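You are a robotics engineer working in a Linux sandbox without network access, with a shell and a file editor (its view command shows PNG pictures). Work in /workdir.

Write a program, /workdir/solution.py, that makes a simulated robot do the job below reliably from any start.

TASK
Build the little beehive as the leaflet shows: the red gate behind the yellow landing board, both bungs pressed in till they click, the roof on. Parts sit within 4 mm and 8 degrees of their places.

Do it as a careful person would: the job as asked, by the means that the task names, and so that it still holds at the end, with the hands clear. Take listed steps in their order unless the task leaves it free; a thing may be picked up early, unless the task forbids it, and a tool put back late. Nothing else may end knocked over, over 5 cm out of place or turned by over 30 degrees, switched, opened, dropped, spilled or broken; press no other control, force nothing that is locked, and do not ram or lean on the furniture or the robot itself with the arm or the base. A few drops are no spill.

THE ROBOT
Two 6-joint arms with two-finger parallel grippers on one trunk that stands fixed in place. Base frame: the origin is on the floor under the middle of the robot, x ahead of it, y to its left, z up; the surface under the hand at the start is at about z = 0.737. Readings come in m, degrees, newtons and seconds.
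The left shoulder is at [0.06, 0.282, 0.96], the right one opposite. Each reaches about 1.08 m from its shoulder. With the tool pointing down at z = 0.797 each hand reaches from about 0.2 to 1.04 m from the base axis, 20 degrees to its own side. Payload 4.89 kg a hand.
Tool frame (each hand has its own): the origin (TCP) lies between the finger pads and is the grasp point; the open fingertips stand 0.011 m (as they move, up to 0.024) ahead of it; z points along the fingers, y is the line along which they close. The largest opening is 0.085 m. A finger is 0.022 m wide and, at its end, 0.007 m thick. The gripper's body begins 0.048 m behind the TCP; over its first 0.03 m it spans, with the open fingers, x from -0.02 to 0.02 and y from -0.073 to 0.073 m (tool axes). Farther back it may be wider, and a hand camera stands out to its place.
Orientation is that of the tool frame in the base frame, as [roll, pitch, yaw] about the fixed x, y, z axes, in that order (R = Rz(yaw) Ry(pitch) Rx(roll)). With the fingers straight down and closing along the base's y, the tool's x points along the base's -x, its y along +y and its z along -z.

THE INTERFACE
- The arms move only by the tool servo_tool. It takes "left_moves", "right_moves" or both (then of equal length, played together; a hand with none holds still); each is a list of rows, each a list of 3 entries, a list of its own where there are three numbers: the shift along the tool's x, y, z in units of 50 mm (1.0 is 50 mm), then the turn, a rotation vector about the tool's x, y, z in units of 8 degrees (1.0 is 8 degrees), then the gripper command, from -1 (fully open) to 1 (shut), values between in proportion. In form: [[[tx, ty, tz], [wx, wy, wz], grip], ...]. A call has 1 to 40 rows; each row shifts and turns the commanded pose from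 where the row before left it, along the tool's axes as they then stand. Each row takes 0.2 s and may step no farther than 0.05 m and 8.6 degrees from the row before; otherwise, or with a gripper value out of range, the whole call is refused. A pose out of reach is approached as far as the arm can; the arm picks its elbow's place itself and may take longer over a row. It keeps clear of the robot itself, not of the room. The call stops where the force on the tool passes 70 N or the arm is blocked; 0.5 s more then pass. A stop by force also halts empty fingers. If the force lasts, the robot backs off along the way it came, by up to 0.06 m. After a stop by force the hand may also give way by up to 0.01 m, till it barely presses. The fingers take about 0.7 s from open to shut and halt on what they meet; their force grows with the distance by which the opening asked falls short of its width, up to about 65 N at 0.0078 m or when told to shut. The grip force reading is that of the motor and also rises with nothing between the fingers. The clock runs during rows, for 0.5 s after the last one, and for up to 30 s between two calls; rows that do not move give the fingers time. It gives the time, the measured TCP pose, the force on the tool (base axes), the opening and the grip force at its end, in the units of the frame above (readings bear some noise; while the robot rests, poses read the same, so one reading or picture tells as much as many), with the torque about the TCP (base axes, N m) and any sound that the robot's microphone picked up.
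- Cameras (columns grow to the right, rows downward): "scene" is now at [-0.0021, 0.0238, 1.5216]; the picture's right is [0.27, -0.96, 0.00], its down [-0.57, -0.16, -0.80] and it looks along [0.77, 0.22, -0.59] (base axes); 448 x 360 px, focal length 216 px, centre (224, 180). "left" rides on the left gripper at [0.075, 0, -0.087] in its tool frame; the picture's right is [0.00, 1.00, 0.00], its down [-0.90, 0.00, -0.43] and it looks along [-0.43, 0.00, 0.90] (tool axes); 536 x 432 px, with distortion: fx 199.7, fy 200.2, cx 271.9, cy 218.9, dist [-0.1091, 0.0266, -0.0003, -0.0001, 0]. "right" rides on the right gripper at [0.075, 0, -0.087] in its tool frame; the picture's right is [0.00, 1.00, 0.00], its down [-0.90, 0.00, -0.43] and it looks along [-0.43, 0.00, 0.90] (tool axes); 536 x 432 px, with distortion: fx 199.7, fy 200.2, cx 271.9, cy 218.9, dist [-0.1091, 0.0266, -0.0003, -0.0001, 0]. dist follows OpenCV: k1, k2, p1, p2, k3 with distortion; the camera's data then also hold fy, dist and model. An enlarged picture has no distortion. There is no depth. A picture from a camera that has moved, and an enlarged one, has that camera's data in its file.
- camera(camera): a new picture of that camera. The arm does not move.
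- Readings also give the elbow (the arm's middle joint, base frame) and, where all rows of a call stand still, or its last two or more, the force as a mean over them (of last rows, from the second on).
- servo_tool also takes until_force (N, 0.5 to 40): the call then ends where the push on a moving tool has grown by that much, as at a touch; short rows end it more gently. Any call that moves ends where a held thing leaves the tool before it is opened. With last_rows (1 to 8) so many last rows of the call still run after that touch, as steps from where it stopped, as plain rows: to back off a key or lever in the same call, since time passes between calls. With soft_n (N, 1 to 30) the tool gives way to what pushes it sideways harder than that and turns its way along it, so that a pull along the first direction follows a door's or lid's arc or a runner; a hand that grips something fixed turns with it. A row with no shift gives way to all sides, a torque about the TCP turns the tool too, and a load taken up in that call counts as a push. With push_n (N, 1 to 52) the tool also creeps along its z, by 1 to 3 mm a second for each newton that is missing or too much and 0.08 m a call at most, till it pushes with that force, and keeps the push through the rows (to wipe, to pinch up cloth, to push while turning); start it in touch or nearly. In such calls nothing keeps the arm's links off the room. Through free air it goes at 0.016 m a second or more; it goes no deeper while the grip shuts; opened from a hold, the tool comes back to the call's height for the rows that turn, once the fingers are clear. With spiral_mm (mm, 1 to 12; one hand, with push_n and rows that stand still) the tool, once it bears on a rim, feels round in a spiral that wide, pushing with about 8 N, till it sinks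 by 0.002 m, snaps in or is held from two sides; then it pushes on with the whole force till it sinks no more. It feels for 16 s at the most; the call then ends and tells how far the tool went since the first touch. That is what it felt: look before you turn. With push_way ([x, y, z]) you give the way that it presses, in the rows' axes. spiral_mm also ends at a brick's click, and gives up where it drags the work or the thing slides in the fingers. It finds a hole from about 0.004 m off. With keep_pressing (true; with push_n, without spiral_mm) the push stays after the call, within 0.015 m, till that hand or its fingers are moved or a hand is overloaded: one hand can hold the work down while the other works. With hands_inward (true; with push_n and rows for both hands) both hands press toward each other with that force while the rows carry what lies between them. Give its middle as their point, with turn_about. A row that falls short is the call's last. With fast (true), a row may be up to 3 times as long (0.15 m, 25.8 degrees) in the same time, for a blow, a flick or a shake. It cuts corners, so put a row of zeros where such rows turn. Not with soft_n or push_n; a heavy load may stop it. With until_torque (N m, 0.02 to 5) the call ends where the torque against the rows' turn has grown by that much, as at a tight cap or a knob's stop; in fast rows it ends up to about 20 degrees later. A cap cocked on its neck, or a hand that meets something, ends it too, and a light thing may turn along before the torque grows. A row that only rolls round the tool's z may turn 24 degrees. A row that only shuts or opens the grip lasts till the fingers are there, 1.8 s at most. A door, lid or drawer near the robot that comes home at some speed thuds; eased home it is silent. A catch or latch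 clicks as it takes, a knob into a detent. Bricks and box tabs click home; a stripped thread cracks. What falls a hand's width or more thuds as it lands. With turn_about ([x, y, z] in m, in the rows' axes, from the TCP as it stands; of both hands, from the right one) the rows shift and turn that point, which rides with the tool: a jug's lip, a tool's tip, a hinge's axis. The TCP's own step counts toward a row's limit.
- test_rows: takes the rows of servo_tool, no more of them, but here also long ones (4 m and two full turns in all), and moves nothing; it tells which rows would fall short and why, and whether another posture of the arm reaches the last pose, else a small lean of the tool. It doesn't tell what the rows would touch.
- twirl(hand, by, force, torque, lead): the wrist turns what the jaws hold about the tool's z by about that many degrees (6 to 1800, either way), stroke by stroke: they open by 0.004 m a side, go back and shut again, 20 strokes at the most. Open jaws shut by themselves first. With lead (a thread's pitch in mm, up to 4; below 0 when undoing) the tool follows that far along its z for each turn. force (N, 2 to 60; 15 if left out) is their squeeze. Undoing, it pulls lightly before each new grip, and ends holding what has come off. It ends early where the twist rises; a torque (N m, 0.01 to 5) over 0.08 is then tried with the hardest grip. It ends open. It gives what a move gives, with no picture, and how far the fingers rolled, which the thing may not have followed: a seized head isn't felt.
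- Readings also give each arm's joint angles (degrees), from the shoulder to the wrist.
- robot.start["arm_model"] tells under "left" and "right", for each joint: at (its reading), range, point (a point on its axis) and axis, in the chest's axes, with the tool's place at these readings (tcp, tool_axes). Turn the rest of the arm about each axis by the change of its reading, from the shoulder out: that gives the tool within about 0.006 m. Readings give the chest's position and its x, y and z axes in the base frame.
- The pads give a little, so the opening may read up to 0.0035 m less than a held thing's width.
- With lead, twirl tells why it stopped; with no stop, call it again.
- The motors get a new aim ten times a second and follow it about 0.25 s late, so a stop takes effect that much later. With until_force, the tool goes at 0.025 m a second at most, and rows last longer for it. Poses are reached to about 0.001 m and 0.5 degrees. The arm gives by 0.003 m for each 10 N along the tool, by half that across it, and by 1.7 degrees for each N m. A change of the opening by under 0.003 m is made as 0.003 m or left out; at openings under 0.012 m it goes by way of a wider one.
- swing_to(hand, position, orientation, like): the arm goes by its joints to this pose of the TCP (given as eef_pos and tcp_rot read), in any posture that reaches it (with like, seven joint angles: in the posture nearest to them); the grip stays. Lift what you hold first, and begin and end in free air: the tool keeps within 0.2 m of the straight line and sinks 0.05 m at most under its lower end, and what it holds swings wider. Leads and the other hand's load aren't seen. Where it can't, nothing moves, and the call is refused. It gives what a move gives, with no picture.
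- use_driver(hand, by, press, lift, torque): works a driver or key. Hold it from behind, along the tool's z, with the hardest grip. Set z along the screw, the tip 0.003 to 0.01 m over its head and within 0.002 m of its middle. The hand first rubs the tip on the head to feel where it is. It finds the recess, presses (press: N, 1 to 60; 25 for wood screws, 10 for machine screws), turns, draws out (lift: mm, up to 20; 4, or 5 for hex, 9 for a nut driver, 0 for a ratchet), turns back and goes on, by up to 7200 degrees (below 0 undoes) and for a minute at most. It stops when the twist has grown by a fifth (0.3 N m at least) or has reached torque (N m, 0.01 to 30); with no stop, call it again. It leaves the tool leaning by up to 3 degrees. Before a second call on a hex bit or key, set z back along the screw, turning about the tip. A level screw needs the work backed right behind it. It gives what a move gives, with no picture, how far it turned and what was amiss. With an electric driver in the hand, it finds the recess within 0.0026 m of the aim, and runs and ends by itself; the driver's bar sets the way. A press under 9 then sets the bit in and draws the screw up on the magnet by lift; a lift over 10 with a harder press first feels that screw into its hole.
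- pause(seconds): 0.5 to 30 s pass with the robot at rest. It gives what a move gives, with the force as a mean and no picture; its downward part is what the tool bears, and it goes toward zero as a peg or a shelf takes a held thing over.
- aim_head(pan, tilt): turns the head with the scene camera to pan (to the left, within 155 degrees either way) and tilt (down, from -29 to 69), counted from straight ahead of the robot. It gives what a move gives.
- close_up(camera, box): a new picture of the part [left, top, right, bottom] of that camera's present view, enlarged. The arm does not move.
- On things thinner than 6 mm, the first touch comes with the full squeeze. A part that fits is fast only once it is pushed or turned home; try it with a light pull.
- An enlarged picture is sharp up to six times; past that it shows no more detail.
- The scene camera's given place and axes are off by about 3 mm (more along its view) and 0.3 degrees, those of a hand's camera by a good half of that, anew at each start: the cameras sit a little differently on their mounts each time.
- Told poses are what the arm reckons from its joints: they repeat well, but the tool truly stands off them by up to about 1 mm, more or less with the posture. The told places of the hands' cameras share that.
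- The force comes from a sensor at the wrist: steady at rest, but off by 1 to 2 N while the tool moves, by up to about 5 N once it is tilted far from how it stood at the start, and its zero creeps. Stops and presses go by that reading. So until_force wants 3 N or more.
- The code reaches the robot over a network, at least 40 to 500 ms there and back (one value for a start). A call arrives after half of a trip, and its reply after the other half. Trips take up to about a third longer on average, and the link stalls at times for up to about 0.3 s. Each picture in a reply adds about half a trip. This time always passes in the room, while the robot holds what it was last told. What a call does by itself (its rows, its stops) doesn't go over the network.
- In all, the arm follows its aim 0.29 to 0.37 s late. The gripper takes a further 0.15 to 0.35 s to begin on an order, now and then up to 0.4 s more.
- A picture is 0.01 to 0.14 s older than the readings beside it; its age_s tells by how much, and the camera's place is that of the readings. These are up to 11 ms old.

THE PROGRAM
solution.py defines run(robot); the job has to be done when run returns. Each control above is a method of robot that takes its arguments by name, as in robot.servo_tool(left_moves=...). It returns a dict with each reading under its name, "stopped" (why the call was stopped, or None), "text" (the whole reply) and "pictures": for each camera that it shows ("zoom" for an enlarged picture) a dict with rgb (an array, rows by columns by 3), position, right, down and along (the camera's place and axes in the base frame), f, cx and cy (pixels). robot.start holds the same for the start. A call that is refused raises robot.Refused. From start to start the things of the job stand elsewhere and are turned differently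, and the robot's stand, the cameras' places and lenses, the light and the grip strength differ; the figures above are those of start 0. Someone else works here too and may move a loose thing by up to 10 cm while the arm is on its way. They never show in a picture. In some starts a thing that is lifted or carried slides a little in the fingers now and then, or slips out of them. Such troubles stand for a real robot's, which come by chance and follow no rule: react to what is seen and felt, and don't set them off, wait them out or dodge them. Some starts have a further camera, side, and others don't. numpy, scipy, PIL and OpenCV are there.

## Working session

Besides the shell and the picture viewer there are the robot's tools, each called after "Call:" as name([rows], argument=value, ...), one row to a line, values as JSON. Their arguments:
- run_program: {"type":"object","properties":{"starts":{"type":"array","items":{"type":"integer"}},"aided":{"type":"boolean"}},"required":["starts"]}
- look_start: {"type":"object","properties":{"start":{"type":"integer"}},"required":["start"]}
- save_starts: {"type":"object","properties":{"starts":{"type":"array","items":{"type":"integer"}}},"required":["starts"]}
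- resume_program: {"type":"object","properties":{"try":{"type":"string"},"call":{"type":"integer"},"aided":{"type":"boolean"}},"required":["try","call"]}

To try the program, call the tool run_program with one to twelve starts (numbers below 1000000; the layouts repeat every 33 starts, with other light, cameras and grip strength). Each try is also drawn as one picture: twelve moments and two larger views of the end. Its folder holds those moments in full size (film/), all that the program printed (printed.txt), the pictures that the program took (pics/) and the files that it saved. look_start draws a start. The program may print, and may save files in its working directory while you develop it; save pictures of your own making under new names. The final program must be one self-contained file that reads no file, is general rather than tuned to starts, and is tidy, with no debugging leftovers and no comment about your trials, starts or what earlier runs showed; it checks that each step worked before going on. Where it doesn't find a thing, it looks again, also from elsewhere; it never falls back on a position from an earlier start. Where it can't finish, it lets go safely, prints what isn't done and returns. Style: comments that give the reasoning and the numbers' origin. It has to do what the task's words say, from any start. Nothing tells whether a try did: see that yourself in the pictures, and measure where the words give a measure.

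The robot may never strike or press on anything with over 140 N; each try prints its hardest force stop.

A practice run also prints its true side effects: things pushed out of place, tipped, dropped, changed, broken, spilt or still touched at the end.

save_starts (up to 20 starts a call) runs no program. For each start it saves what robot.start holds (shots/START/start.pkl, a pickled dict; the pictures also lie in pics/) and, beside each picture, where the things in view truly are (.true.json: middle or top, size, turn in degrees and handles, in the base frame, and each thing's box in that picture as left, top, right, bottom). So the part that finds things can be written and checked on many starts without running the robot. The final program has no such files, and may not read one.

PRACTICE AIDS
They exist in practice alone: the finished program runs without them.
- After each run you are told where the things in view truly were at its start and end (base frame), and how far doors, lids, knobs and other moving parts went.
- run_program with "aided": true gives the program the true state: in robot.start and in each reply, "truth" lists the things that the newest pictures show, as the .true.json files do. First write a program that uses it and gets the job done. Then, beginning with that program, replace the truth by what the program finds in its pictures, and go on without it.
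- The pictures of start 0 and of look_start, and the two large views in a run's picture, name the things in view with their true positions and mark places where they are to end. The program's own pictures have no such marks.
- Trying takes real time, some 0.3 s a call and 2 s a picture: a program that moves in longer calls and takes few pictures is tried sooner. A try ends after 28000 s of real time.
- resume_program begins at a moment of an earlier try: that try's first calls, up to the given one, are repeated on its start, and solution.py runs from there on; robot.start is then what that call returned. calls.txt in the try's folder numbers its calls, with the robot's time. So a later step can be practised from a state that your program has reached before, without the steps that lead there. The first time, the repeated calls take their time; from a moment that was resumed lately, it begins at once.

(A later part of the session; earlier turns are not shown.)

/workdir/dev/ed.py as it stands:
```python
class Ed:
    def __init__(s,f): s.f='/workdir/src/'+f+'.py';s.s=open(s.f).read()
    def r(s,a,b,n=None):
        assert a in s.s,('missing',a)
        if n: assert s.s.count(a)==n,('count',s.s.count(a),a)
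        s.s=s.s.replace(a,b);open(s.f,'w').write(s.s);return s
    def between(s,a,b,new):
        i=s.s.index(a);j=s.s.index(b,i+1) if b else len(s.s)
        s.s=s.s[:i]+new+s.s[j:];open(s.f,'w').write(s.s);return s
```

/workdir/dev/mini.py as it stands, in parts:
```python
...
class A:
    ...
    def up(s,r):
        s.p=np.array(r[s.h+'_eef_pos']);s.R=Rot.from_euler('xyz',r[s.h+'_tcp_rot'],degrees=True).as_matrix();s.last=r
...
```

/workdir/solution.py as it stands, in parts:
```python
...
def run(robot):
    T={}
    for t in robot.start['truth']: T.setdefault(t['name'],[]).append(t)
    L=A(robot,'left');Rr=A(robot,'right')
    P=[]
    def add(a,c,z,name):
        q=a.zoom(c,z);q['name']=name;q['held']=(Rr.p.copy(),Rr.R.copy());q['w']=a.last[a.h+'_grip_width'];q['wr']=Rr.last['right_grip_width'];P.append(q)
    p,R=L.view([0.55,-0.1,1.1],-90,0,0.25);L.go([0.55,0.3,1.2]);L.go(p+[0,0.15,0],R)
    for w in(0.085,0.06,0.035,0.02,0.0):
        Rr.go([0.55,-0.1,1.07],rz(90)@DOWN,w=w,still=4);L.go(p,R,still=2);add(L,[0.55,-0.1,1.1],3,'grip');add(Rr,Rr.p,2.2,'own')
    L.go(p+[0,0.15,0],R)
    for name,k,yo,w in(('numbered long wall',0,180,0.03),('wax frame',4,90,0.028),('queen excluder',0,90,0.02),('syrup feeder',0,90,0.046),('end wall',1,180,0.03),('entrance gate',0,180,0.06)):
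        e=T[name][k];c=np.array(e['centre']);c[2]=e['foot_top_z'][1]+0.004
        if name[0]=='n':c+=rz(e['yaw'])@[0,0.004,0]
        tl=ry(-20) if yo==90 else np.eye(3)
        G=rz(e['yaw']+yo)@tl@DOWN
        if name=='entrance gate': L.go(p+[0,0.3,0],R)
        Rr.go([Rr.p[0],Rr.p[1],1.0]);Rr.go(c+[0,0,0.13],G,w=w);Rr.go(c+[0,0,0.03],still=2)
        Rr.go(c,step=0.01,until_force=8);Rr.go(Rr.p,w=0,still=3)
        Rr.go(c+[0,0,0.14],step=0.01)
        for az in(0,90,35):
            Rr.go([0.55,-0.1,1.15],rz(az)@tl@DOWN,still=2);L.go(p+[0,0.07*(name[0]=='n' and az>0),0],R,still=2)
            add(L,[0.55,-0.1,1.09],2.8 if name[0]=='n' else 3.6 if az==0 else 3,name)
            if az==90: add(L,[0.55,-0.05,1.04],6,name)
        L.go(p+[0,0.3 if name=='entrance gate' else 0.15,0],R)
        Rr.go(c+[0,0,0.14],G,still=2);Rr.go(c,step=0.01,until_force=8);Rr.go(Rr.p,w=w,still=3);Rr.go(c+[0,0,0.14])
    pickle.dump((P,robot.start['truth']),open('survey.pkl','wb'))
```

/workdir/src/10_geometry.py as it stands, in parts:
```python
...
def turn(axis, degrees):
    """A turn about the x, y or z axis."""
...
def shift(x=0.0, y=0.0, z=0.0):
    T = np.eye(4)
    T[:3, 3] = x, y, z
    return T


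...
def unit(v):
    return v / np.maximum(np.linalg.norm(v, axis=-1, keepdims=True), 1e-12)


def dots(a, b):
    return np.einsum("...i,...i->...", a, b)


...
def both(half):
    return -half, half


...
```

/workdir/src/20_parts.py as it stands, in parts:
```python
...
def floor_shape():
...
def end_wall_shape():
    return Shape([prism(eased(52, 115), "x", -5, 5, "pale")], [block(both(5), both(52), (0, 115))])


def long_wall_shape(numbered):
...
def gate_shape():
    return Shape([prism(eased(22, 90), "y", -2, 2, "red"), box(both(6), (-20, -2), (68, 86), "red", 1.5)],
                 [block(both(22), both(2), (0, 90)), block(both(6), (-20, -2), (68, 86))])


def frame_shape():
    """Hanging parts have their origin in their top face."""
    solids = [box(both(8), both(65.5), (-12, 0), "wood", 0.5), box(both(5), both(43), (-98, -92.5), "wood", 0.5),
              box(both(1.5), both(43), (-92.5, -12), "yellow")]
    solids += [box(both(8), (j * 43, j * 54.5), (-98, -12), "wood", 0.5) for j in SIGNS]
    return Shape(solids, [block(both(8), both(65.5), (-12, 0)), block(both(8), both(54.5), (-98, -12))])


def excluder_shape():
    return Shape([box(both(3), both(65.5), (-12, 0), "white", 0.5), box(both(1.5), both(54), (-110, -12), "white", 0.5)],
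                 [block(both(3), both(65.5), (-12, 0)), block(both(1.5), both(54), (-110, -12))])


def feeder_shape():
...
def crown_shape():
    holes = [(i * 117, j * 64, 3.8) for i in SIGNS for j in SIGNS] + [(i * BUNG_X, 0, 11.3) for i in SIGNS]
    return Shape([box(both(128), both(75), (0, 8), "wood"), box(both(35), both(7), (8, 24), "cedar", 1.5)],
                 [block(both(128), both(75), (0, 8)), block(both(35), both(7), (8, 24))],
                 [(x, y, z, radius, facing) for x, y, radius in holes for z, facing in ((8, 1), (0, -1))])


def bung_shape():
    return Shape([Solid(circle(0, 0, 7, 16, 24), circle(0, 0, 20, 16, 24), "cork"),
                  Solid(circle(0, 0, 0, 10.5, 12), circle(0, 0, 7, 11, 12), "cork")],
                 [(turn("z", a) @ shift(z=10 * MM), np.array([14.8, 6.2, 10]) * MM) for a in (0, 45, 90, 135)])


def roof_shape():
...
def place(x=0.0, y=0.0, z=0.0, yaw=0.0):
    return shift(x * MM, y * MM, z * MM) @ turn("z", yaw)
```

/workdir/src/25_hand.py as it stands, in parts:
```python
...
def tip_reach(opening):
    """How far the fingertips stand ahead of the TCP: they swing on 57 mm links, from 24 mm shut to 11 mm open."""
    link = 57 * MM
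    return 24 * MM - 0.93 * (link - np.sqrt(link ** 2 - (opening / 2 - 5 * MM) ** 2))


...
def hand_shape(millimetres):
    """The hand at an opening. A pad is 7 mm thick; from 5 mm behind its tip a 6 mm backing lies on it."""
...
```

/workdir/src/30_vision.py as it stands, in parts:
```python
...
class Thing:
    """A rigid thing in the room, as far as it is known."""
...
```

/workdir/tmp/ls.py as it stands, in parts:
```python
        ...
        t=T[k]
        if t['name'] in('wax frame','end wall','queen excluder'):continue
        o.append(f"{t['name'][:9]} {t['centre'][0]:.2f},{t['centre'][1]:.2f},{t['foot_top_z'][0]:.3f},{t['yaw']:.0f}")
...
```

View /workdir/tmp/a.png

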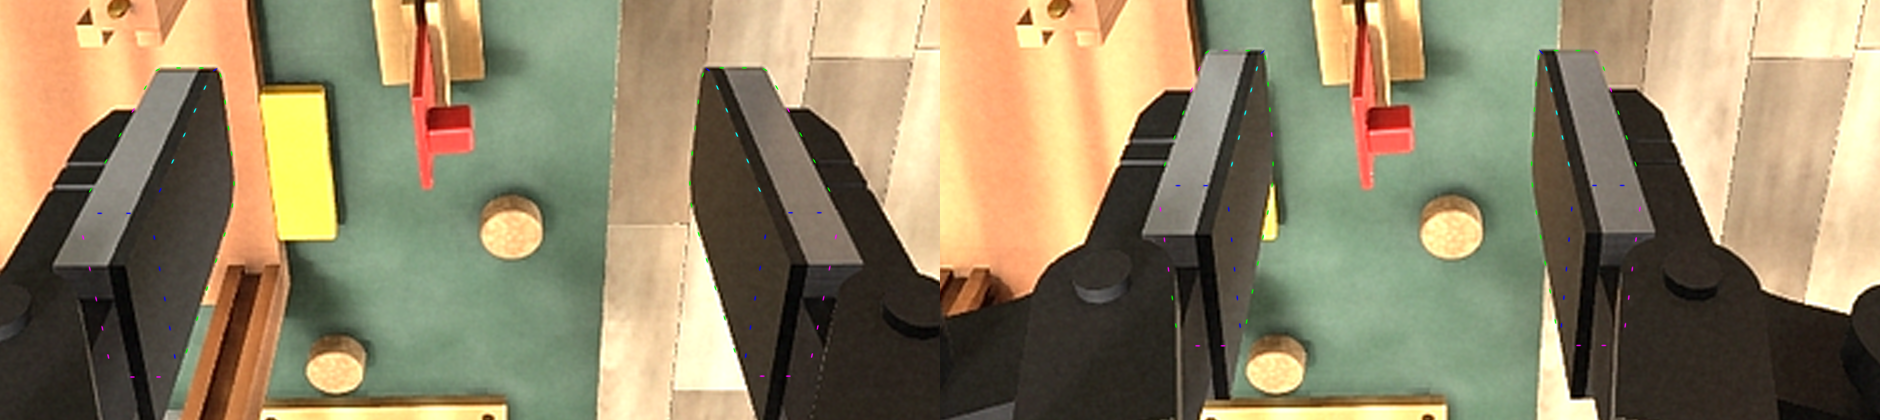

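```bash
cd /workdir; python3 - <<'EOF'
import sys;sys.path.insert(0,'dev')
from ed import Ed
e=Ed('20_parts');r=e.r
r('both(75), (0, 15)','both(75), (0, FLOOR_TOP)');r('(5, 15)','(5, FLOOR_TOP)');r('(15, 130)','(FLOOR_TOP, POST_TOP)');r('(130, 142)','(POST_TOP, PIN_TOP)');r('*pin, 142,','*pin, PIN_TOP,')
r('BUNG_X = 75\n','BUNG_X = 75\nFLOOR_TOP, POST_TOP, PIN_TOP = 14.5, 130, 142\nCROWN_TOP = 7.5\n')
r('both(75), (0, 8)','both(75), (0, CROWN_TOP)');r('both(7), (8, 24)','both(7), (CROWN_TOP, 24)');r('((8, 1), (0, -1))','((CROWN_TOP, 1), (0, -1))')
r('[9] * 5 + [4, 9]','[9.3] * 5 + [4.5, 9.3]');r('(0, 64), (j * 93, 33.5)','(0, 63.4), (j * 93, 33)');r('(82, 37), (0, 64), (-82, 37)], "x", -135, 135','(82, 36.5), (0, 63.4), (-82, 36.5)], "x", -134.7, 134.7')
e=Ed('25_hand');e.r('tip - 30','tip - 37.5')
EOF
cat > src/40_reach.py <<'EOF'


# ----------------------------------------------------------------------------
# Clearance between boxes and balls
# ----------------------------------------------------------------------------

FAR = 0.06  # larger gaps are not told apart


def blocks_of(things):
    """The things' clearance boxes in the room, as (poses, half sizes)."""
    things = [t for t in things if t.pose is not None]
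    return (np.concatenate([t.pose @ t.shape.block_poses for t in things]),
            np.concatenate([t.shape.block_halves for t in things]))


def point_gaps(points, blocks):
    """Distances from points (..., 3) to each box."""
    poses, halves = blocks
    axes = poses[:, :3, :3].transpose(1, 0, 2).reshape(3, -1)
    origins = np.einsum("mi,mij->mj", poses[:, :3, 3], poses[:, :3, :3])
    local = (points @ axes).reshape(*points.shape[:-1], -1, 3) - origins
    beyond = np.maximum(np.abs(local) - halves, 0)
    return np.sqrt(dots(beyond, beyond))


def shape_gaps(shape, poses, blocks, far=FAR):
    """For each pose of a shape, its least gap to the boxes (by separating axes; below 0 they overlap)."""
    own = poses[:, None] @ shape.block_poses
    radii = np.linalg.norm(shape.block_halves, axis=1)
    n, k, m = np.nonzero(point_gaps(own[..., :3, 3], blocks) - radii[:, None] < far)
    A, B, a, b = own[n, k], blocks[0][m], shape.block_halves[k], blocks[1][m]
    C = A[:, :3, :3].transpose(0, 2, 1) @ B[:, :3, :3]
    t = np.einsum("nij,ni->nj", A[:, :3, :3], B[:, :3, 3] - A[:, :3, 3])
    size = np.abs(C)
    gaps = np.maximum((np.abs(t) - a - np.einsum("nij,nj->ni", size, b)).max(1, initial=-1),
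                      (np.abs(np.einsum("ni,nij->nj", t, C)) - b - np.einsum("nij,ni->nj", size, a)).max(1, initial=-1))
    for i, j in itertools.product(range(3), range(3)):
        i1, i2, j1, j2 = (i + 1) % 3, (i + 2) % 3, (j + 1) % 3, (j + 2) % 3
        length = np.sqrt(np.maximum(1 - C[:, i, j] ** 2, 1e-6))
        gap = (np.abs(t[:, i2] * C[:, i1, j] - t[:, i1] * C[:, i2, j]) - a[:, i1] * size[:, i2, j]
               - a[:, i2] * size[:, i1, j] - b[:, j1] * size[:, i, j2] - b[:, j2] * size[:, i, j1]) / length
        gaps = np.where(length > 0.05, np.maximum(gaps, gap), gaps)
    least = np.full(len(poses), far)
    np.minimum.at(least, n, gaps)
    return least


# ----------------------------------------------------------------------------
# The arm's geometry
# ----------------------------------------------------------------------------

class Linkage:
    """Closed-form kinematics of one arm, for the posture that it starts in (elbow up).

    A stance is (heading, out, height, pitch, bend, roll): the heading of the
    arm's plane, the first wrist joint's place in that plane, and the three
    wrist angles, in radians and metres. The way between two stances that are
    within the limits is within them too. Lengths are those of the arm model.
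    """

    UPPER, FORE, WRIST, TOOL = 0.425, 0.392, 0.1, 0.242
    LONGEST = 0.803  # the elbow stays 21 degrees short of straight, where it still moves precisely

    def __init__(self, base):
        self.base = np.array(base)
        self.aside = -0.134 * np.sign(base[1])

    @staticmethod
    def _axes(heading_):
        zero = np.zeros_like(heading_)
        return (np.stack([np.cos(heading_), np.sin(heading_), zero], -1),
                np.stack([-np.sin(heading_), np.cos(heading_), zero], -1))

    def stances(self, poses):
        x, z = poses[..., :3, 0], poses[..., :3, 2]
        wrist = poses[..., :3, 3] - self.TOOL * z - self.base
        distance = np.maximum(np.hypot(wrist[..., 0], wrist[..., 1]), 0.135)
        heading_ = np.arctan2(wrist[..., 1], wrist[..., 0]) - np.arcsin(self.aside / distance)
        out, side = self._axes(heading_)
        link = unit(np.cross(z, side))
        joint = wrist - self.WRIST * link
        return np.stack([heading_, dots(joint, out), joint[..., 2], np.arctan2(link[..., 2], dots(link, out)),
                         np.arcsin(np.clip(dots(z, side), -1, 1)),
                         np.arctan2(dots(np.cross(-link, x), z), dots(-link, x))], -1)

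    def _frames(self, stances):
        heading_, reach, height, pitch, bend, roll = (stances[..., i, None] for i in range(6))
        out, side = self._axes(heading_[..., 0])
        link = np.cos(pitch) * out + np.sin(pitch) * UP
        z = np.cos(bend) * np.cross(side, link) + np.sin(bend) * side
        x = -np.cos(roll) * link - np.sin(roll) * np.cross(z, link)
        return out, side, self.base + reach * out + height * UP, link, x, z

    def poses(self, stances):
        _, side, joint, link, x, z = self._frames(stances)
        T = np.zeros(stances.shape[:-1] + (4, 4))
        T[..., :3, :] = np.stack([x, np.cross(z, x), z, joint + self.aside * side + self.WRIST * link + self.TOOL * z], -1)
        T[..., 3, 3] = 1
        return T

    def allows(self, stances, spare=0.0):
        """Whether stances keep off the joints' ends and the wrist's singularity, with `spare` metres of reach."""
        heading_, reach, height, pitch, bend, roll = np.moveaxis(stances, -1, 0)
        length = np.hypot(reach, height)
        return ((np.abs(heading_) < 1.7) & (reach > 0.1) & (length > 0.25) & (length < self.LONGEST - spare)
                & (pitch > -1.4) & (pitch < 2.0) & (np.abs(bend) < 1.25) & (np.abs(roll) < np.radians(172) - 10 * spare))

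    def reaches(self, poses, spare=0.0):
        return self.allows(self.stances(poses), spare)

    def links(self, poses):
        """The arm's links as (one end, other end, radius)."""
        stances = self.stances(poses)
        out, side, joint, link, _, z = self._frames(stances)
        reach, height = stances[..., 1, None], stances[..., 2, None]
        length = np.hypot(reach, height)
        cos = (self.UPPER ** 2 + length ** 2 - self.FORE ** 2) / (2 * self.UPPER * length)
        rise = np.arctan2(height, reach) + np.arccos(np.clip(cos, -1, 1))
        elbow = self.base + self.UPPER * (np.cos(rise) * out + np.sin(rise) * UP)
        aside = self.aside * side
        wrist = joint + aside + self.WRIST * link
        return [(self.base + aside, elbow + aside, 0.06), (elbow, joint, 0.05),
                (joint - 0.15 * aside, joint + aside, 0.044), (joint + aside - 0.025 * link, wrist, 0.044),
                (wrist - 0.025 * z, wrist + 0.09 * z, 0.044)]

    def balls(self, poses):
        """The links as strings of balls: (middles, radii)."""
        middles, radii = [], []
        for (a, b, radius), count in zip(self.links(poses), (7, 9, 5, 4, 4)):
            middles += [a + (b - a) * t for t in np.linspace(0, 1, count)]
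            radii += [1.1 * radius] * count
        return np.stack(middles, -2), np.array(radii)

    def gaps(self, poses, opening, blocks, far=FAR):
        """For each tool pose, the least gap of hand and links to the boxes. Links count 10 mm thicker."""
        middles, radii = self.balls(poses)
        links = (point_gaps(middles[:, 7:], blocks) - radii[7:, None]).min((1, 2)) - 10 * MM
        return np.minimum(links, shape_gaps(hand_shape(round(opening / MM)), poses, blocks, far))
EOF
cat > src/50_grasps.py <<'EOF'


# ----------------------------------------------------------------------------
# How each kind of part can be held, and where it belongs
# ----------------------------------------------------------------------------

def pinch(closing, tip, lean, width, cost):
    """Two grasps (camera on either side) as (tool pose in the part's frame, width, cost).

    The fingers close along a level direction (`closing`, degrees from x). The
    middle of their tips is at `tip`: (along the closing direction, across it,
    height) in millimetres. They come from above, leaning toward +across.
    """
    T = (turn("z", closing) @ place(*tip) @ turn("x", 180 - lean) @ shift(z=-tip_reach(width * MM)))
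    return [(T @ turn("z", roll), width * MM, cost) for roll in (90, -90)]


def lean_cost(lean):
    return (abs(lean) / 45) ** 2 if abs(lean) < 60 else 1.8 + (abs(lean) - 60) / 60


def edge_grasps(closing, width, half, bottom, top, depths, spots, under=True):
    """Grasps over the edges of an upright board; depths maps a grasp's depth to its cost."""
    grasps = []
    for (depth, cost), across, lean in itertools.product(depths.items(), spots, range(-60, 61, 15)):
        # Of a leaning pad, 22 mm wide with rounded corners, one corner goes deepest.
        height = top - depth + 8 * abs(np.sin(np.radians(lean)))
        grasps += pinch(closing, (0, across, height), lean, width, cost + lean_cost(lean) + (across / half) ** 2)
    depth = max(depths)
    for side, part, slant in itertools.product(SIGNS, (0.2, 0.45, 0.7), (-30, 0, 30)):
        lean = side * 90 + slant
        grasps += pinch(closing, (0, side * (half - depth), top + part * (bottom - top)), lean, width, 1.5 + lean_cost(lean))
    for part, slant in itertools.product((-0.5, 0, 0.5) if under else (), (-30, 0, 30)):
        grasps += pinch(closing, (0, part * half, bottom + depth), 180 + slant, width, 4.0)
    return grasps


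def span_grasps(closing, width, tips, leans, cost, along=0):
    return [g for tip in tips for lean in leans
            for g in pinch(closing, (along, *tip), lean, width, cost + lean_cost(lean - np.mean(leans)))]


class Kind:
    """What parts of one kind have in common.

    travel: how far above its seat the part first meets its guides.
    narrows: heights above the seat where it enters further guides.
    turns: the turns about z under which it looks and fits the same.
    """

    def __init__(self, shape, grasps, travel, narrows=(), turns=(0, 180)):
        self.shape, self.travel, self.turns = shape, travel * MM, turns
        self.narrows = [self.travel] + [n * MM for n in narrows]
        poses, widths, costs = (np.array(column) for column in zip(*grasps))
        free = np.zeros(len(poses), bool)
        for width in np.unique(widths):  # only the pads may touch the part
            rows = widths == width
            free[rows] = shape_gaps(hand_shape(round(width / MM) + 2), poses[rows],
                                    (shape.block_poses, shape.block_halves), 2 * MM) > 0.5 * MM
        self.grasps, self.widths, self.costs = poses[free], widths[free], costs[free]


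def kinds_of_parts():
    wall = {26: 0.0, 20: 0.4}
    # In the hive the outermost frame and the feeder leave the fingers little
    # room, so there are shallow grasps too.
    bar = {19: 0.0, 12: 0.5, 9: 1.0}
    slants = range(-45, 46, 15)
    long_grasps = edge_grasps(90, 10, 105, 0, 115, wall, (-86, -71, -47, -22, 0, 22, 41, 71, 86))
    bar_spots = range(-48, 49, 12)
    knob = [g for lean, tip in ((0, (-15, 69)), (-15, (-13.7, 70)), (-30, (-12.7, 71)), (-45, (-11, 72)), (-60, (-8.7, 73)))
            for g in pinch(0, (0, *tip), lean, 12, lean_cost(lean + 15))]
    # A gate that lies is taken by its long edges, from whichever face is up.
    heights = range(15, 76, 10)
    lying = [g for depth, cost in ((8, 2.0), (4, 2.5), (1, 3.2)) for side in SIGNS
             for g in span_grasps(0, 44, [(-side * depth, z) for z in heights], [side * 90 + s for s in slants], cost)]
    feeder = edge_grasps(0, 34, 47, -98, 0, {19: 0.0, 12: 0.5, 9: 1.0}, range(-32, 33, 8))
    return {
        "end wall": Kind(end_wall_shape(), edge_grasps(0, 10, 52, 0, 115, wall, range(-36, 37, 9)), POST_TOP - FLOOR_TOP),
        "plain long wall": Kind(long_wall_shape(False), long_grasps, POST_TOP - FLOOR_TOP, turns=(0,)),
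        "numbered long wall": Kind(long_wall_shape(True), long_grasps, POST_TOP - FLOOR_TOP, turns=(0,)),
        "gate": Kind(gate_shape(), knob + lying, 60, turns=(0,)),
        "frame": Kind(frame_shape(), edge_grasps(0, 16, 54.5, -98, 0, bar, bar_spots, under=False), 99, (13,)),
        "excluder": Kind(excluder_shape(), edge_grasps(0, 6, 54, -110, 0, bar, bar_spots, under=False), 111, (13,)),
        "feeder": Kind(feeder_shape(), feeder, 99, (33, 13)),
        "crown board": Kind(crown_shape(), [g for lean in slants for g in pinch(
            90, (0, 0, 9.5 + 11 * abs(np.sin(np.radians(lean)))), lean, 14, lean_cost(lean))], PIN_TOP - POST_TOP),
        "bung": Kind(bung_shape(), [g for closing in range(0, 180, 15) for lean in (-30, -15, 0, 15, 30) for g in pinch(
            closing, (0, 0, 9 + 11 * abs(np.sin(np.radians(lean)))), lean, 32, 3 * lean_cost(lean))], 7,
                     turns=tuple(range(0, 360, 30))),
        "roof": Kind(roof_shape(), [g for lean in slants for g in pinch(
            90, (0, 0, 68.5 + 11 * abs(np.sin(np.radians(lean)))), lean, 16, 2 * lean_cost(lean))], 26),
    }
EOF
cat > dev/reach.py <<'EOF'
import sys,json,glob,time;sys.path.insert(0,'dev')
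from tools import *
for f in('10_geometry','20_parts','25_hand','30_vision','40_reach','50_grasps'):exec(open(f'src/{f}.py').read())
t0=time.time();K=kinds_of_parts();print(time.time()-t0,{k:len(v.grasps) for k,v in K.items()})
L={'L':Linkage([0.06,0.42,0.96]),'R':Linkage([0.06,-0.42,0.96])}
T=shift(0.6,0.1,1)@turn('z',30)@turn('x',160)@turn('y',20);print(np.abs(L['L'].poses(L['L'].stances(T))-T).max())
H=FLOOR_TOP+114
plan=[('end wall',place(-114,0,FLOOR_TOP)),('end wall',place(114,0,FLOOR_TOP)),('plain long wall',place(0,61,FLOOR_TOP)),('numbered long wall',place(0,-61,FLOOR_TOP)),('gate',place(GATE_X,-68.5,FLOOR_TOP))]+[('frame',place(x,0,H)) for x in FRAME_NOTCHES]+[('excluder',place(EXCLUDER_NOTCH,0,H)),('feeder',place(FEEDER_NOTCH,0,H)),('crown board',place(0,0,130)),('bung',place(-75,0,130.5)),('bung',place(75,0,130.5)),('roof',place(0,0,120))]
built=[Thing('f',floor_shape(),np.eye(4))];ok=[]
for n,P in plan:
    k=K[n];B=blocks_of(built);drop=np.full(len(k.grasps),99.)
    for d in(12,10,8,6,4,2,0):
        for w in np.unique(k.widths):
            m=k.widths==w;g=shape_gaps(hand_shape(round(w/MM)+2),shift(z=d*MM)@P@k.grasps[m],B,0.003)
            i=np.flatnonzero(m)[g>0.0004];drop[i]=d
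    c=k.costs+drop*0.2;ok.append(c);i=c.argmin();print(n,(drop<99).sum(),round(c[i],2),drop[i],end=' | ')
    built.append(Thing(n,k.shape,P))
print()
for s in range(20):
    t=[t for t in json.load(open(f'shots/{s}/pics/000_scene.true.json'))['things'] if t['name']=='hive floor'][0]
    F=shift(*t['centre'][:2],t['foot_top_z'][0])@turn('z',t['yaw'])@shift(0,0.015,0)
    o=[]
    for dx in(0,-0.04):
      for (n,P),c in zip(plan,ok):
        k=K[n];best=[]
        for a in 'LR':
            b=99
            for tn in k.turns[:2]:
                G=shift(dx)@F@P@k.grasps
                m=L[a].reaches(G,0.004)&L[a].reaches(shift(z=k.travel+0.02)@G,0.004)
                if m.any():b=min(b,c[m].min()-c.min())
            best.append(b)
        o.append(''.join('-' if b>9 else str(int(round(b*2))) for b in best))
      o.append('|')
    print(s,F[:2,3],t['yaw'],' '.join(o))
EOF
python3 dev/reach.py
```

```text
0.1506192684173584 {'end wall': 338, 'plain long wall': 308, 'numbered long wall': 300, 'gate': 598, 'frame': 498, 'excluder': 498, 'feeder': 524, 'crown board': 14, 'bung': 120, 'roof': 12}
2.220446049250313e-16
end wall 208 0.0 0.0 | end wall 208 0.0 0.0 | plain long wall 216 0.0 0.0 | numbered long wall 216 0.0 0.0 | gate 14 0.0 0.0 | frame 260 1.7 6.0 | frame 410 0.0 0.0 | frame 410 0.0 0.0 | frame 410 0.0 0.0 | frame 410 0.0 0.0 | excluder 300 2.1 8.0 | feeder 162 3.0 10.0 | crown board 14 0.0 0.0 | bung 120 0.0 0.0 | bung 120 0.0 0.0 | roof 12 0.0 0.0 | 
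0 [0.8  0.17] -88.0 08 00 02 00 00 03 01 01 01 00 00 00 01 03 01 02 | 02 00 01 00 00 01 01 01 00 00 00 00 00 03 00 02 |
1 [0.8  0.25] -4.0 00 1- 0- 01 00 01 01 01 02 02 04 0- 02 01 0- 04 | 00 0- 06 00 00 00 00 01 01 02 02 04 01 01 03 04 |
2 [0.81 0.16] -166.0 0- 00 00 01 0- 0- 0- 0- 02 01 01 00 01 0- 01 02 | 0- 00 00 01 0- 0- 0- 02 01 00 00 00 00 03 00 00 |
3 [0.8  0.12] -94.0 02 00 01 00 00 01 01 01 00 00 00 00 00 03 00 02 | 01 00 01 00 00 01 00 00 00 00 00 00 00 01 00 00 |
4 [0.72 0.19] 177.0 02 00 00 01 0- 01 01 00 00 00 00 00 00 01 00 00 | 01 00 00 00 0- 01 00 00 00 00 00 00 00 01 00 00 |
5 [0.92 0.15] -96.0 0- 01 -- 02 01 0- 0- 09 05 02 02 02 2- 1- 13 -- | 0- 00 -- 01 00 0- 06 02 02 01 01 02 02 0- 13 0- |
6 [0.76 0.19] -89.0 05 00 02 00 00 03 01 01 00 00 00 00 01 03 01 02 | 02 00 01 00 00 01 01 00 00 00 00 00 00 01 00 00 |
7 [0.77 0.13] -102.0 0- 00 01 00 00 03 01 01 00 00 00 00 00 03 00 00 | 02 00 00 00 00 01 01 00 00 00 00 00 00 01 00 00 |
8 [0.82 0.18] -84.0 08 00 0- 01 00 03 01 01 01 01 01 00 02 03 01 04 | 02 00 06 00 00 01 01 01 00 00 00 00 01 03 01 02 |
9 [0.88 0.16] 86.0 01 0- 01 -- -- 01 01 01 02 05 05 0- 0- 03 0- 0- | 00 0- 01 16 -- 00 01 01 01 02 03 05 02 01 0- 04 |
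10 [0.81 0.14] 89.0 00 04 00 02 -- 00 00 00 01 01 01 03 01 01 03 02 | 00 02 00 01 0- 00 00 00 00 00 01 02 00 00 01 00 |
11 [0.77 0.08] -99.0 01 00 00 00 00 01 00 00 00 00 00 00 00 01 00 00 | 01 00 00 00 00 00 00 00 00 00 00 00 00 01 00 00 |
12 [0.86 0.15] -93.0 0- 00 2- 01 00 07 02 02 01 01 01 00 02 0- 01 04 | 0- 00 02 00 00 03 02 01 01 00 00 00 01 03 01 02 |
13 [0.75 0.08] 95.0 00 00 00 00 0- 00 00 00 00 00 00 00 00 00 01 00 | 00 00 00 00 00 00 00 00 00 00 00 00 00 00 00 00 |
14 [0.9  0.15] -67.0 03 11 1- 0- 00 03 02 01 01 01 01 12 0- 0- 13 0- | 02 01 0- 0- 00 01 01 01 01 01 01 02 0- 03 13 0- |
15 [0.87 0.12] -5.0 00 -- 02 01 00 00 01 01 02 25 -5 -- 01 01 1- 04 | 00 -- 01 00 00 00 00 01 01 02 12 34 01 01 13 02 |
16 [0.72 0.1 ] -89.0 00 00 00 00 00 00 00 00 00 00 00 00 00 01 00 00 | 00 00 00 00 00 00 00 00 00 00 00 00 00 00 00 00 |
17 [0.86 0.08] -12.0 00 -- 02 00 00 00 00 01 11 -1 -2 -4 01 01 13 02 | 00 -4 01 00 00 00 00 00 00 01 41 -3 00 00 13 02 |
18 [0.74 0.13] 6.0 00 0- 00 00 00 00 00 00 00 01 01 03 00 00 01 00 | 00 02 00 00 00 00 00 00 00 00 00 02 00 00 01 00 |
19 [0.77 0.29] -79.0 0- 00 0- 01 00 07 02 02 01 01 01 02 0- 0- 03 0- | 0- 00 0- 01 00 03 02 01 01 01 01 00 02 03 01 04 |
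```

```bash
cd /workdir && ls -la . src dev runs && wc -l src/*.py && cat src/10_geometry.py
```

```text
.:
total 48
drwxr-xr-x  9 agent agent 4096 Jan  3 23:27 .
drwxr-xr-x 22 root  root  4096 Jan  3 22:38 ..
drwxr-xr-x  2 agent agent 4096 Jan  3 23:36 dev
-rw-r--r--  1 agent agent  666 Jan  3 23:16 mont.py
drwxr-xr-x  2 agent agent 4096 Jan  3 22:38 pics
drwxr-xr-x 12 agent agent 4096 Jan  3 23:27 runs
drwxr-xr-x 22 agent agent 4096 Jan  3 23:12 shots
-rw-r--r--  1 agent agent 4639 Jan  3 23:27 solution.py
drwxr-xr-x  2 agent agent 4096 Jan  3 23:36 src
drwxr-xr-x  3 agent agent 4096 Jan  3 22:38 start0
drwxr-xr-x  3 agent agent 4096 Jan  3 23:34 tmp

dev:
total 36
drwxr-xr-x 2 agent agent 4096 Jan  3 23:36 .
drwxr-xr-x 9 agent agent 4096 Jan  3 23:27 ..
-rw-r--r-- 1 agent agent 4698 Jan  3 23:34 dims.py
-rw-r--r-- 1 agent agent  936 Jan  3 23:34 dims2.py
-rw-r--r-- 1 agent agent  425 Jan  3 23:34 ed.py
-rw-r--r-- 1 agent agent 2860 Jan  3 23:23 mini.py
-rw-r--r-- 1 agent agent 2150 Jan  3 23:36 reach.py
-rw-r--r-- 1 agent agent 2058 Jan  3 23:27 tools.py

runs:
total 48
drwxr-xr-x 12 agent agent 4096 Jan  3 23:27 .
drwxr-xr-x  9 agent agent 4096 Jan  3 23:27 ..
drwxr-xr-x  4 agent agent 4096 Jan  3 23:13 002_start0
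drwxr-xr-x  4 agent agent 4096 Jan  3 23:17 003_start14
drwxr-xr-x  4 agent agent 4096 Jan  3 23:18 003_start19
drwxr-xr-x  4 agent agent 4096 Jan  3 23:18 003_start2
drwxr-xr-x  4 agent agent 4096 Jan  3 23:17 003_start3
drwxr-xr-x  4 agent agent 4096 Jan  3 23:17 003_start6
drwxr-xr-x  4 agent agent 4096 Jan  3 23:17 003_start7
drwxr-xr-x  4 agent agent 4096 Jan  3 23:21 004_start16
drwxr-xr-x  4 agent agent 4096 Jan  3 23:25 005_start12
drwxr-xr-x  4 agent agent 4096 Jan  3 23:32 006_start16

src:
total 64
drwxr-xr-x 2 agent agent  4096 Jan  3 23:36 .
drwxr-xr-x 9 agent agent  4096 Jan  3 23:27 ..
-rw-r--r-- 1 agent agent  8699 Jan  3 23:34 10_geometry.py
-rw-r--r-- 1 agent agent  6993 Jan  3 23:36 20_parts.py
-rw-r--r-- 1 agent agent  2142 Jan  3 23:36 25_hand.py
-rw-r--r-- 1 agent agent 13292 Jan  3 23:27 30_vision.py
-rw-r--r-- 1 agent agent  7120 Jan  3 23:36 40_reach.py
-rw-r--r-- 1 agent agent  5450 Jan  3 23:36 50_grasps.py
  217 src/10_geometry.py
  141 src/20_parts.py
   41 src/25_hand.py
  256 src/30_vision.py
  139 src/40_reach.py
   93 src/50_grasps.py
  887 total
import functools
import itertools

import cv2
import numpy as np
from scipy import ndimage
from scipy.spatial.transform import Rotation

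MM = 0.001
UP = np.array([0.0, 0.0, 1.0])


# ----------------------------------------------------------------------------
# Poses (4 x 4 matrices, metres; angles in degrees unless said otherwise)
# ----------------------------------------------------------------------------

def turn(axis, degrees):
    """A turn about the x, y or z axis."""
    i = "xyz".index(axis)
    j, k = (i + 1) % 3, (i + 2) % 3
    c, s = np.cos(np.radians(degrees)), np.sin(np.radians(degrees))
    T = np.eye(4)
    T[j, j], T[j, k], T[k, j], T[k, k] = c, -s, s, c
    return T


def shift(x=0.0, y=0.0, z=0.0):
    T = np.eye(4)
    T[:3, 3] = x, y, z
    return T


def pose_of(R, p):
    T = np.eye(4)
    T[:3, :3], T[:3, 3] = R, p
    return T


def inverse(T):
    return np.linalg.inv(T)


def apply(T, points):
    return np.asarray(points) @ T[:3, :3].T + T[:3, 3]


def unit(v):
    return v / np.maximum(np.linalg.norm(v, axis=-1, keepdims=True), 1e-12)


def dots(a, b):
    return np.einsum("...i,...i->...", a, b)


def nudge(step, pivot):
    """The motion for a step [shift, rotation vector in radians] about a pivot."""
    R = Rotation.from_rotvec(step[3:]).as_matrix()
    return pose_of(R, pivot + step[:3] - R @ pivot)


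def step_between(A, B, pivot):
    """The step about a pivot that takes pose A to pose B."""
    M = B @ inverse(A)
    return np.r_[apply(M, pivot) - pivot, Rotation.from_matrix(M[:3, :3]).as_rotvec()]


def apart(A, B, point=(0, 0, 0)):
    """How far two poses differ: (metres at a point of theirs, degrees)."""
    step = step_between(A, B, apply(A, point))
    return np.linalg.norm(step[:3]), np.degrees(np.linalg.norm(step[3:]))


def line(A, B, metres, degrees=7.0):
    """Poses on the straight way from A (left out) to B, in steps no longer than given."""
    step = step_between(A, B, A[:3, 3])
    far, angle = apart(A, B)
    n = int(max(1, np.ceil(far / metres), np.ceil(angle / degrees)))
    return np.array([nudge(step * (i + 1) / n, A[:3, 3]) @ A for i in range(n)])


def heading(T):
    return np.degrees(np.arctan2(T[1, 0], T[0, 0]))


def spread(across, up, tilt, yaw):
    """Standard deviations of a step, from millimetres and degrees."""
    return np.r_[across * MM, across * MM, up * MM, np.radians([tilt, tilt, yaw])]


# ----------------------------------------------------------------------------
# Shapes: unions of convex solids, with sampled edges for the cameras and
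# boxes for the clearance checks. They are written down in millimetres.
# ----------------------------------------------------------------------------

class Solid:
    """The convex solid between two rings of corners."""

    def __init__(self, ring_a, ring_b, colour, bevel=0.0):
        n = len(ring_a)
        self.corners = np.vstack([ring_a, ring_b]) * MM
        self.colour, self.bevel = colour, bevel * MM
        faces = [[i, (i + 1) % n, n + (i + 1) % n, n + i] for i in range(n)]
        faces += [list(range(n)), list(range(n, 2 * n))]
        planes = []
        for face in faces:
            ring = self.corners[face]
            middle = ring.mean(0)
            normal = unit(np.cross(ring - middle, np.roll(ring, -1, 0) - middle).sum(0))
            normal *= np.sign(normal @ (middle - self.corners.mean(0)))
            planes.append(np.r_[normal, -normal @ middle])
        self.planes = np.array(planes)
        self.edges = []  # (corner, corner, face, face)
        for i in range(n):
            j = (i + 1) % n
            self.edges += [(i, j, i, n), (n + i, n + j, i, n + 1), (j, n + j, i, j)]

    def holds(self, points):
        return (points @ self.planes[:, :3].T + self.planes[:, 3]).max(-1) < 0


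def prism(outline, axis, low, high, colour, bevel=0.0):
    """A convex outline (in the two other axes, in xyz order) drawn out along an axis."""
    outline = np.array(outline, float)
    rings = [np.insert(outline, "xyz".index(axis), level, axis=1) for level in (low, high)]
    return Solid(*rings, colour, bevel)


def box(x, y, z, colour, bevel=0.0):
    outline = [(x[0], y[0]), (x[1], y[0]), (x[1], y[1]), (x[0], y[1])]
    return prism(outline, "z", z[0], z[1], colour, bevel)


def circle(x, y, z, radius, sides):
    a = np.arange(sides) * 2 * np.pi / sides
    return np.c_[x + radius * np.cos(a), y + radius * np.sin(a), np.full(sides, float(z))]


def both(half):
    return -half, half


def block(x, y, z):
    """A clearance box as (pose, half sizes)."""
    ends = np.array([x, y, z], float) * MM
    return shift(*ends.mean(1)), np.abs(ends[:, 1] - ends[:, 0]) / 2


SHARP, SMOOTH, JOINT, RIM = range(4)  # kinds of edge
COLOURS = ("wood", "cedar", "cork", "yellow", "red", "maroon", "green", "pale", "white", "steel", "dark")


class Shape:
    def __init__(self, solids, blocks, holes=(), with_edges=True):
        """holes are (x, y, z, radius, +1 or -1): round rims in a face that looks up or down."""
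        self.solids = solids
        self.block_poses = np.array([b[0] for b in blocks])
        self.block_halves = np.array([b[1] for b in blocks])
        self.corners = np.vstack([s.corners for s in solids])
        self.low, self.high = self.corners.min(0), self.corners.max(0)
        self.middle = (self.low + self.high) / 2
        self.radius = np.linalg.norm(self.corners - self.middle, axis=1).max()
        self.planes = np.vstack([s.planes for s in solids])
        self.first_planes = np.cumsum([0] + [len(s.planes) for s in solids[:-1]])
        if not with_edges:
            return
        table = np.vstack([self._edge_samples(s) for s in solids] + [self._rim_samples(*h) for h in holes])
        self.points, self.tangents, self.normals_a, self.normals_b = np.split(table[:, :12], 4, axis=1)
        self.kinds, self.colours = table[:, 12].astype(int), table[:, 13].astype(int)
        self.bevels, self.lengths = table[:, 14], table[:, 15]

    def _edge_samples(self, solid):
        rows = []
        for i, j, f, g in solid.edges:
            a, b = solid.corners[i], solid.corners[j]
            na, nb = solid.planes[f, :3], solid.planes[g, :3]
            length = np.linalg.norm(b - a)
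            # The errors along one edge go together, so a long edge gets only
            # as many samples as the root of its length.
            count = max(1, int(1.2 * np.sqrt(length / MM) - 0.5))
            kind = SMOOTH if na @ nb > 0.8 else SHARP
            for k in range(count):
                rows.append([*(a + (b - a) * (k + 0.75) / (count + 0.5)), *((b - a) / length), *na, *nb,
                             kind, COLOURS.index(solid.colour), solid.bevel, length / count])
        rows = np.array(rows)
        p, na, nb = rows[:, :3], rows[:, 6:9], rows[:, 9:12]
        cos = dots(na, nb)[:, None]
        on_a, on_b = unit(nb - cos * na), unit(na - cos * nb)  # along each face, past the edge
        keep = np.ones(len(rows), bool)
        for other in self.solids:
            if other is not solid:
                # Where another solid carries a face on, the edge shows only as a change of colour.
                joined = (other.holds(p + 0.2 * MM * on_a - 0.02 * MM * na)
                          | other.holds(p + 0.2 * MM * on_b - 0.02 * MM * nb))
                rows[joined, 12] = JOINT
                if other.colour == solid.colour:
                    keep &= ~joined
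        return rows[keep]

    def _rim_samples(self, x, y, z, radius, facing):
        count = 8 + int(radius)
        ring = circle(x, y, z, radius, count) * MM
        inward = unit(np.array([x, y, z]) * MM - ring)
        rest = [RIM, COLOURS.index(self.solids[0].colour), 0.0, 2 * np.pi * radius * MM / count]
        return np.c_[ring, np.cross(inward, UP), np.tile(facing * UP, (count, 1)), inward, np.tile(rest, (count, 1))]

    def hides(self, eye, points, grow=0.0):
        """Which of the points (own frame) lie behind this shape, seen from the eye."""
        hidden = np.zeros(len(points), bool)
        near = np.linalg.norm(np.cross(unit(points - eye), self.middle - eye), axis=1) < self.radius + 2 * grow
        if near.any():
            at_eye = self.planes[:, :3] @ eye + self.planes[:, 3] - grow
            rate = (points[near] - eye) @ self.planes[:, :3].T
            crossing = -at_eye / np.where(np.abs(rate) < 1e-12, 1e-12, rate)
            enter = np.maximum.reduceat(np.where(rate < 0, crossing, 0.0), self.first_planes, axis=1)
            leave = np.minimum.reduceat(np.where(rate < 0, 1.0, crossing), self.first_planes, axis=1)
            hidden[near] = (np.maximum(enter, 0) < np.minimum(leave, 1)).any(1)
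        return hidden
```

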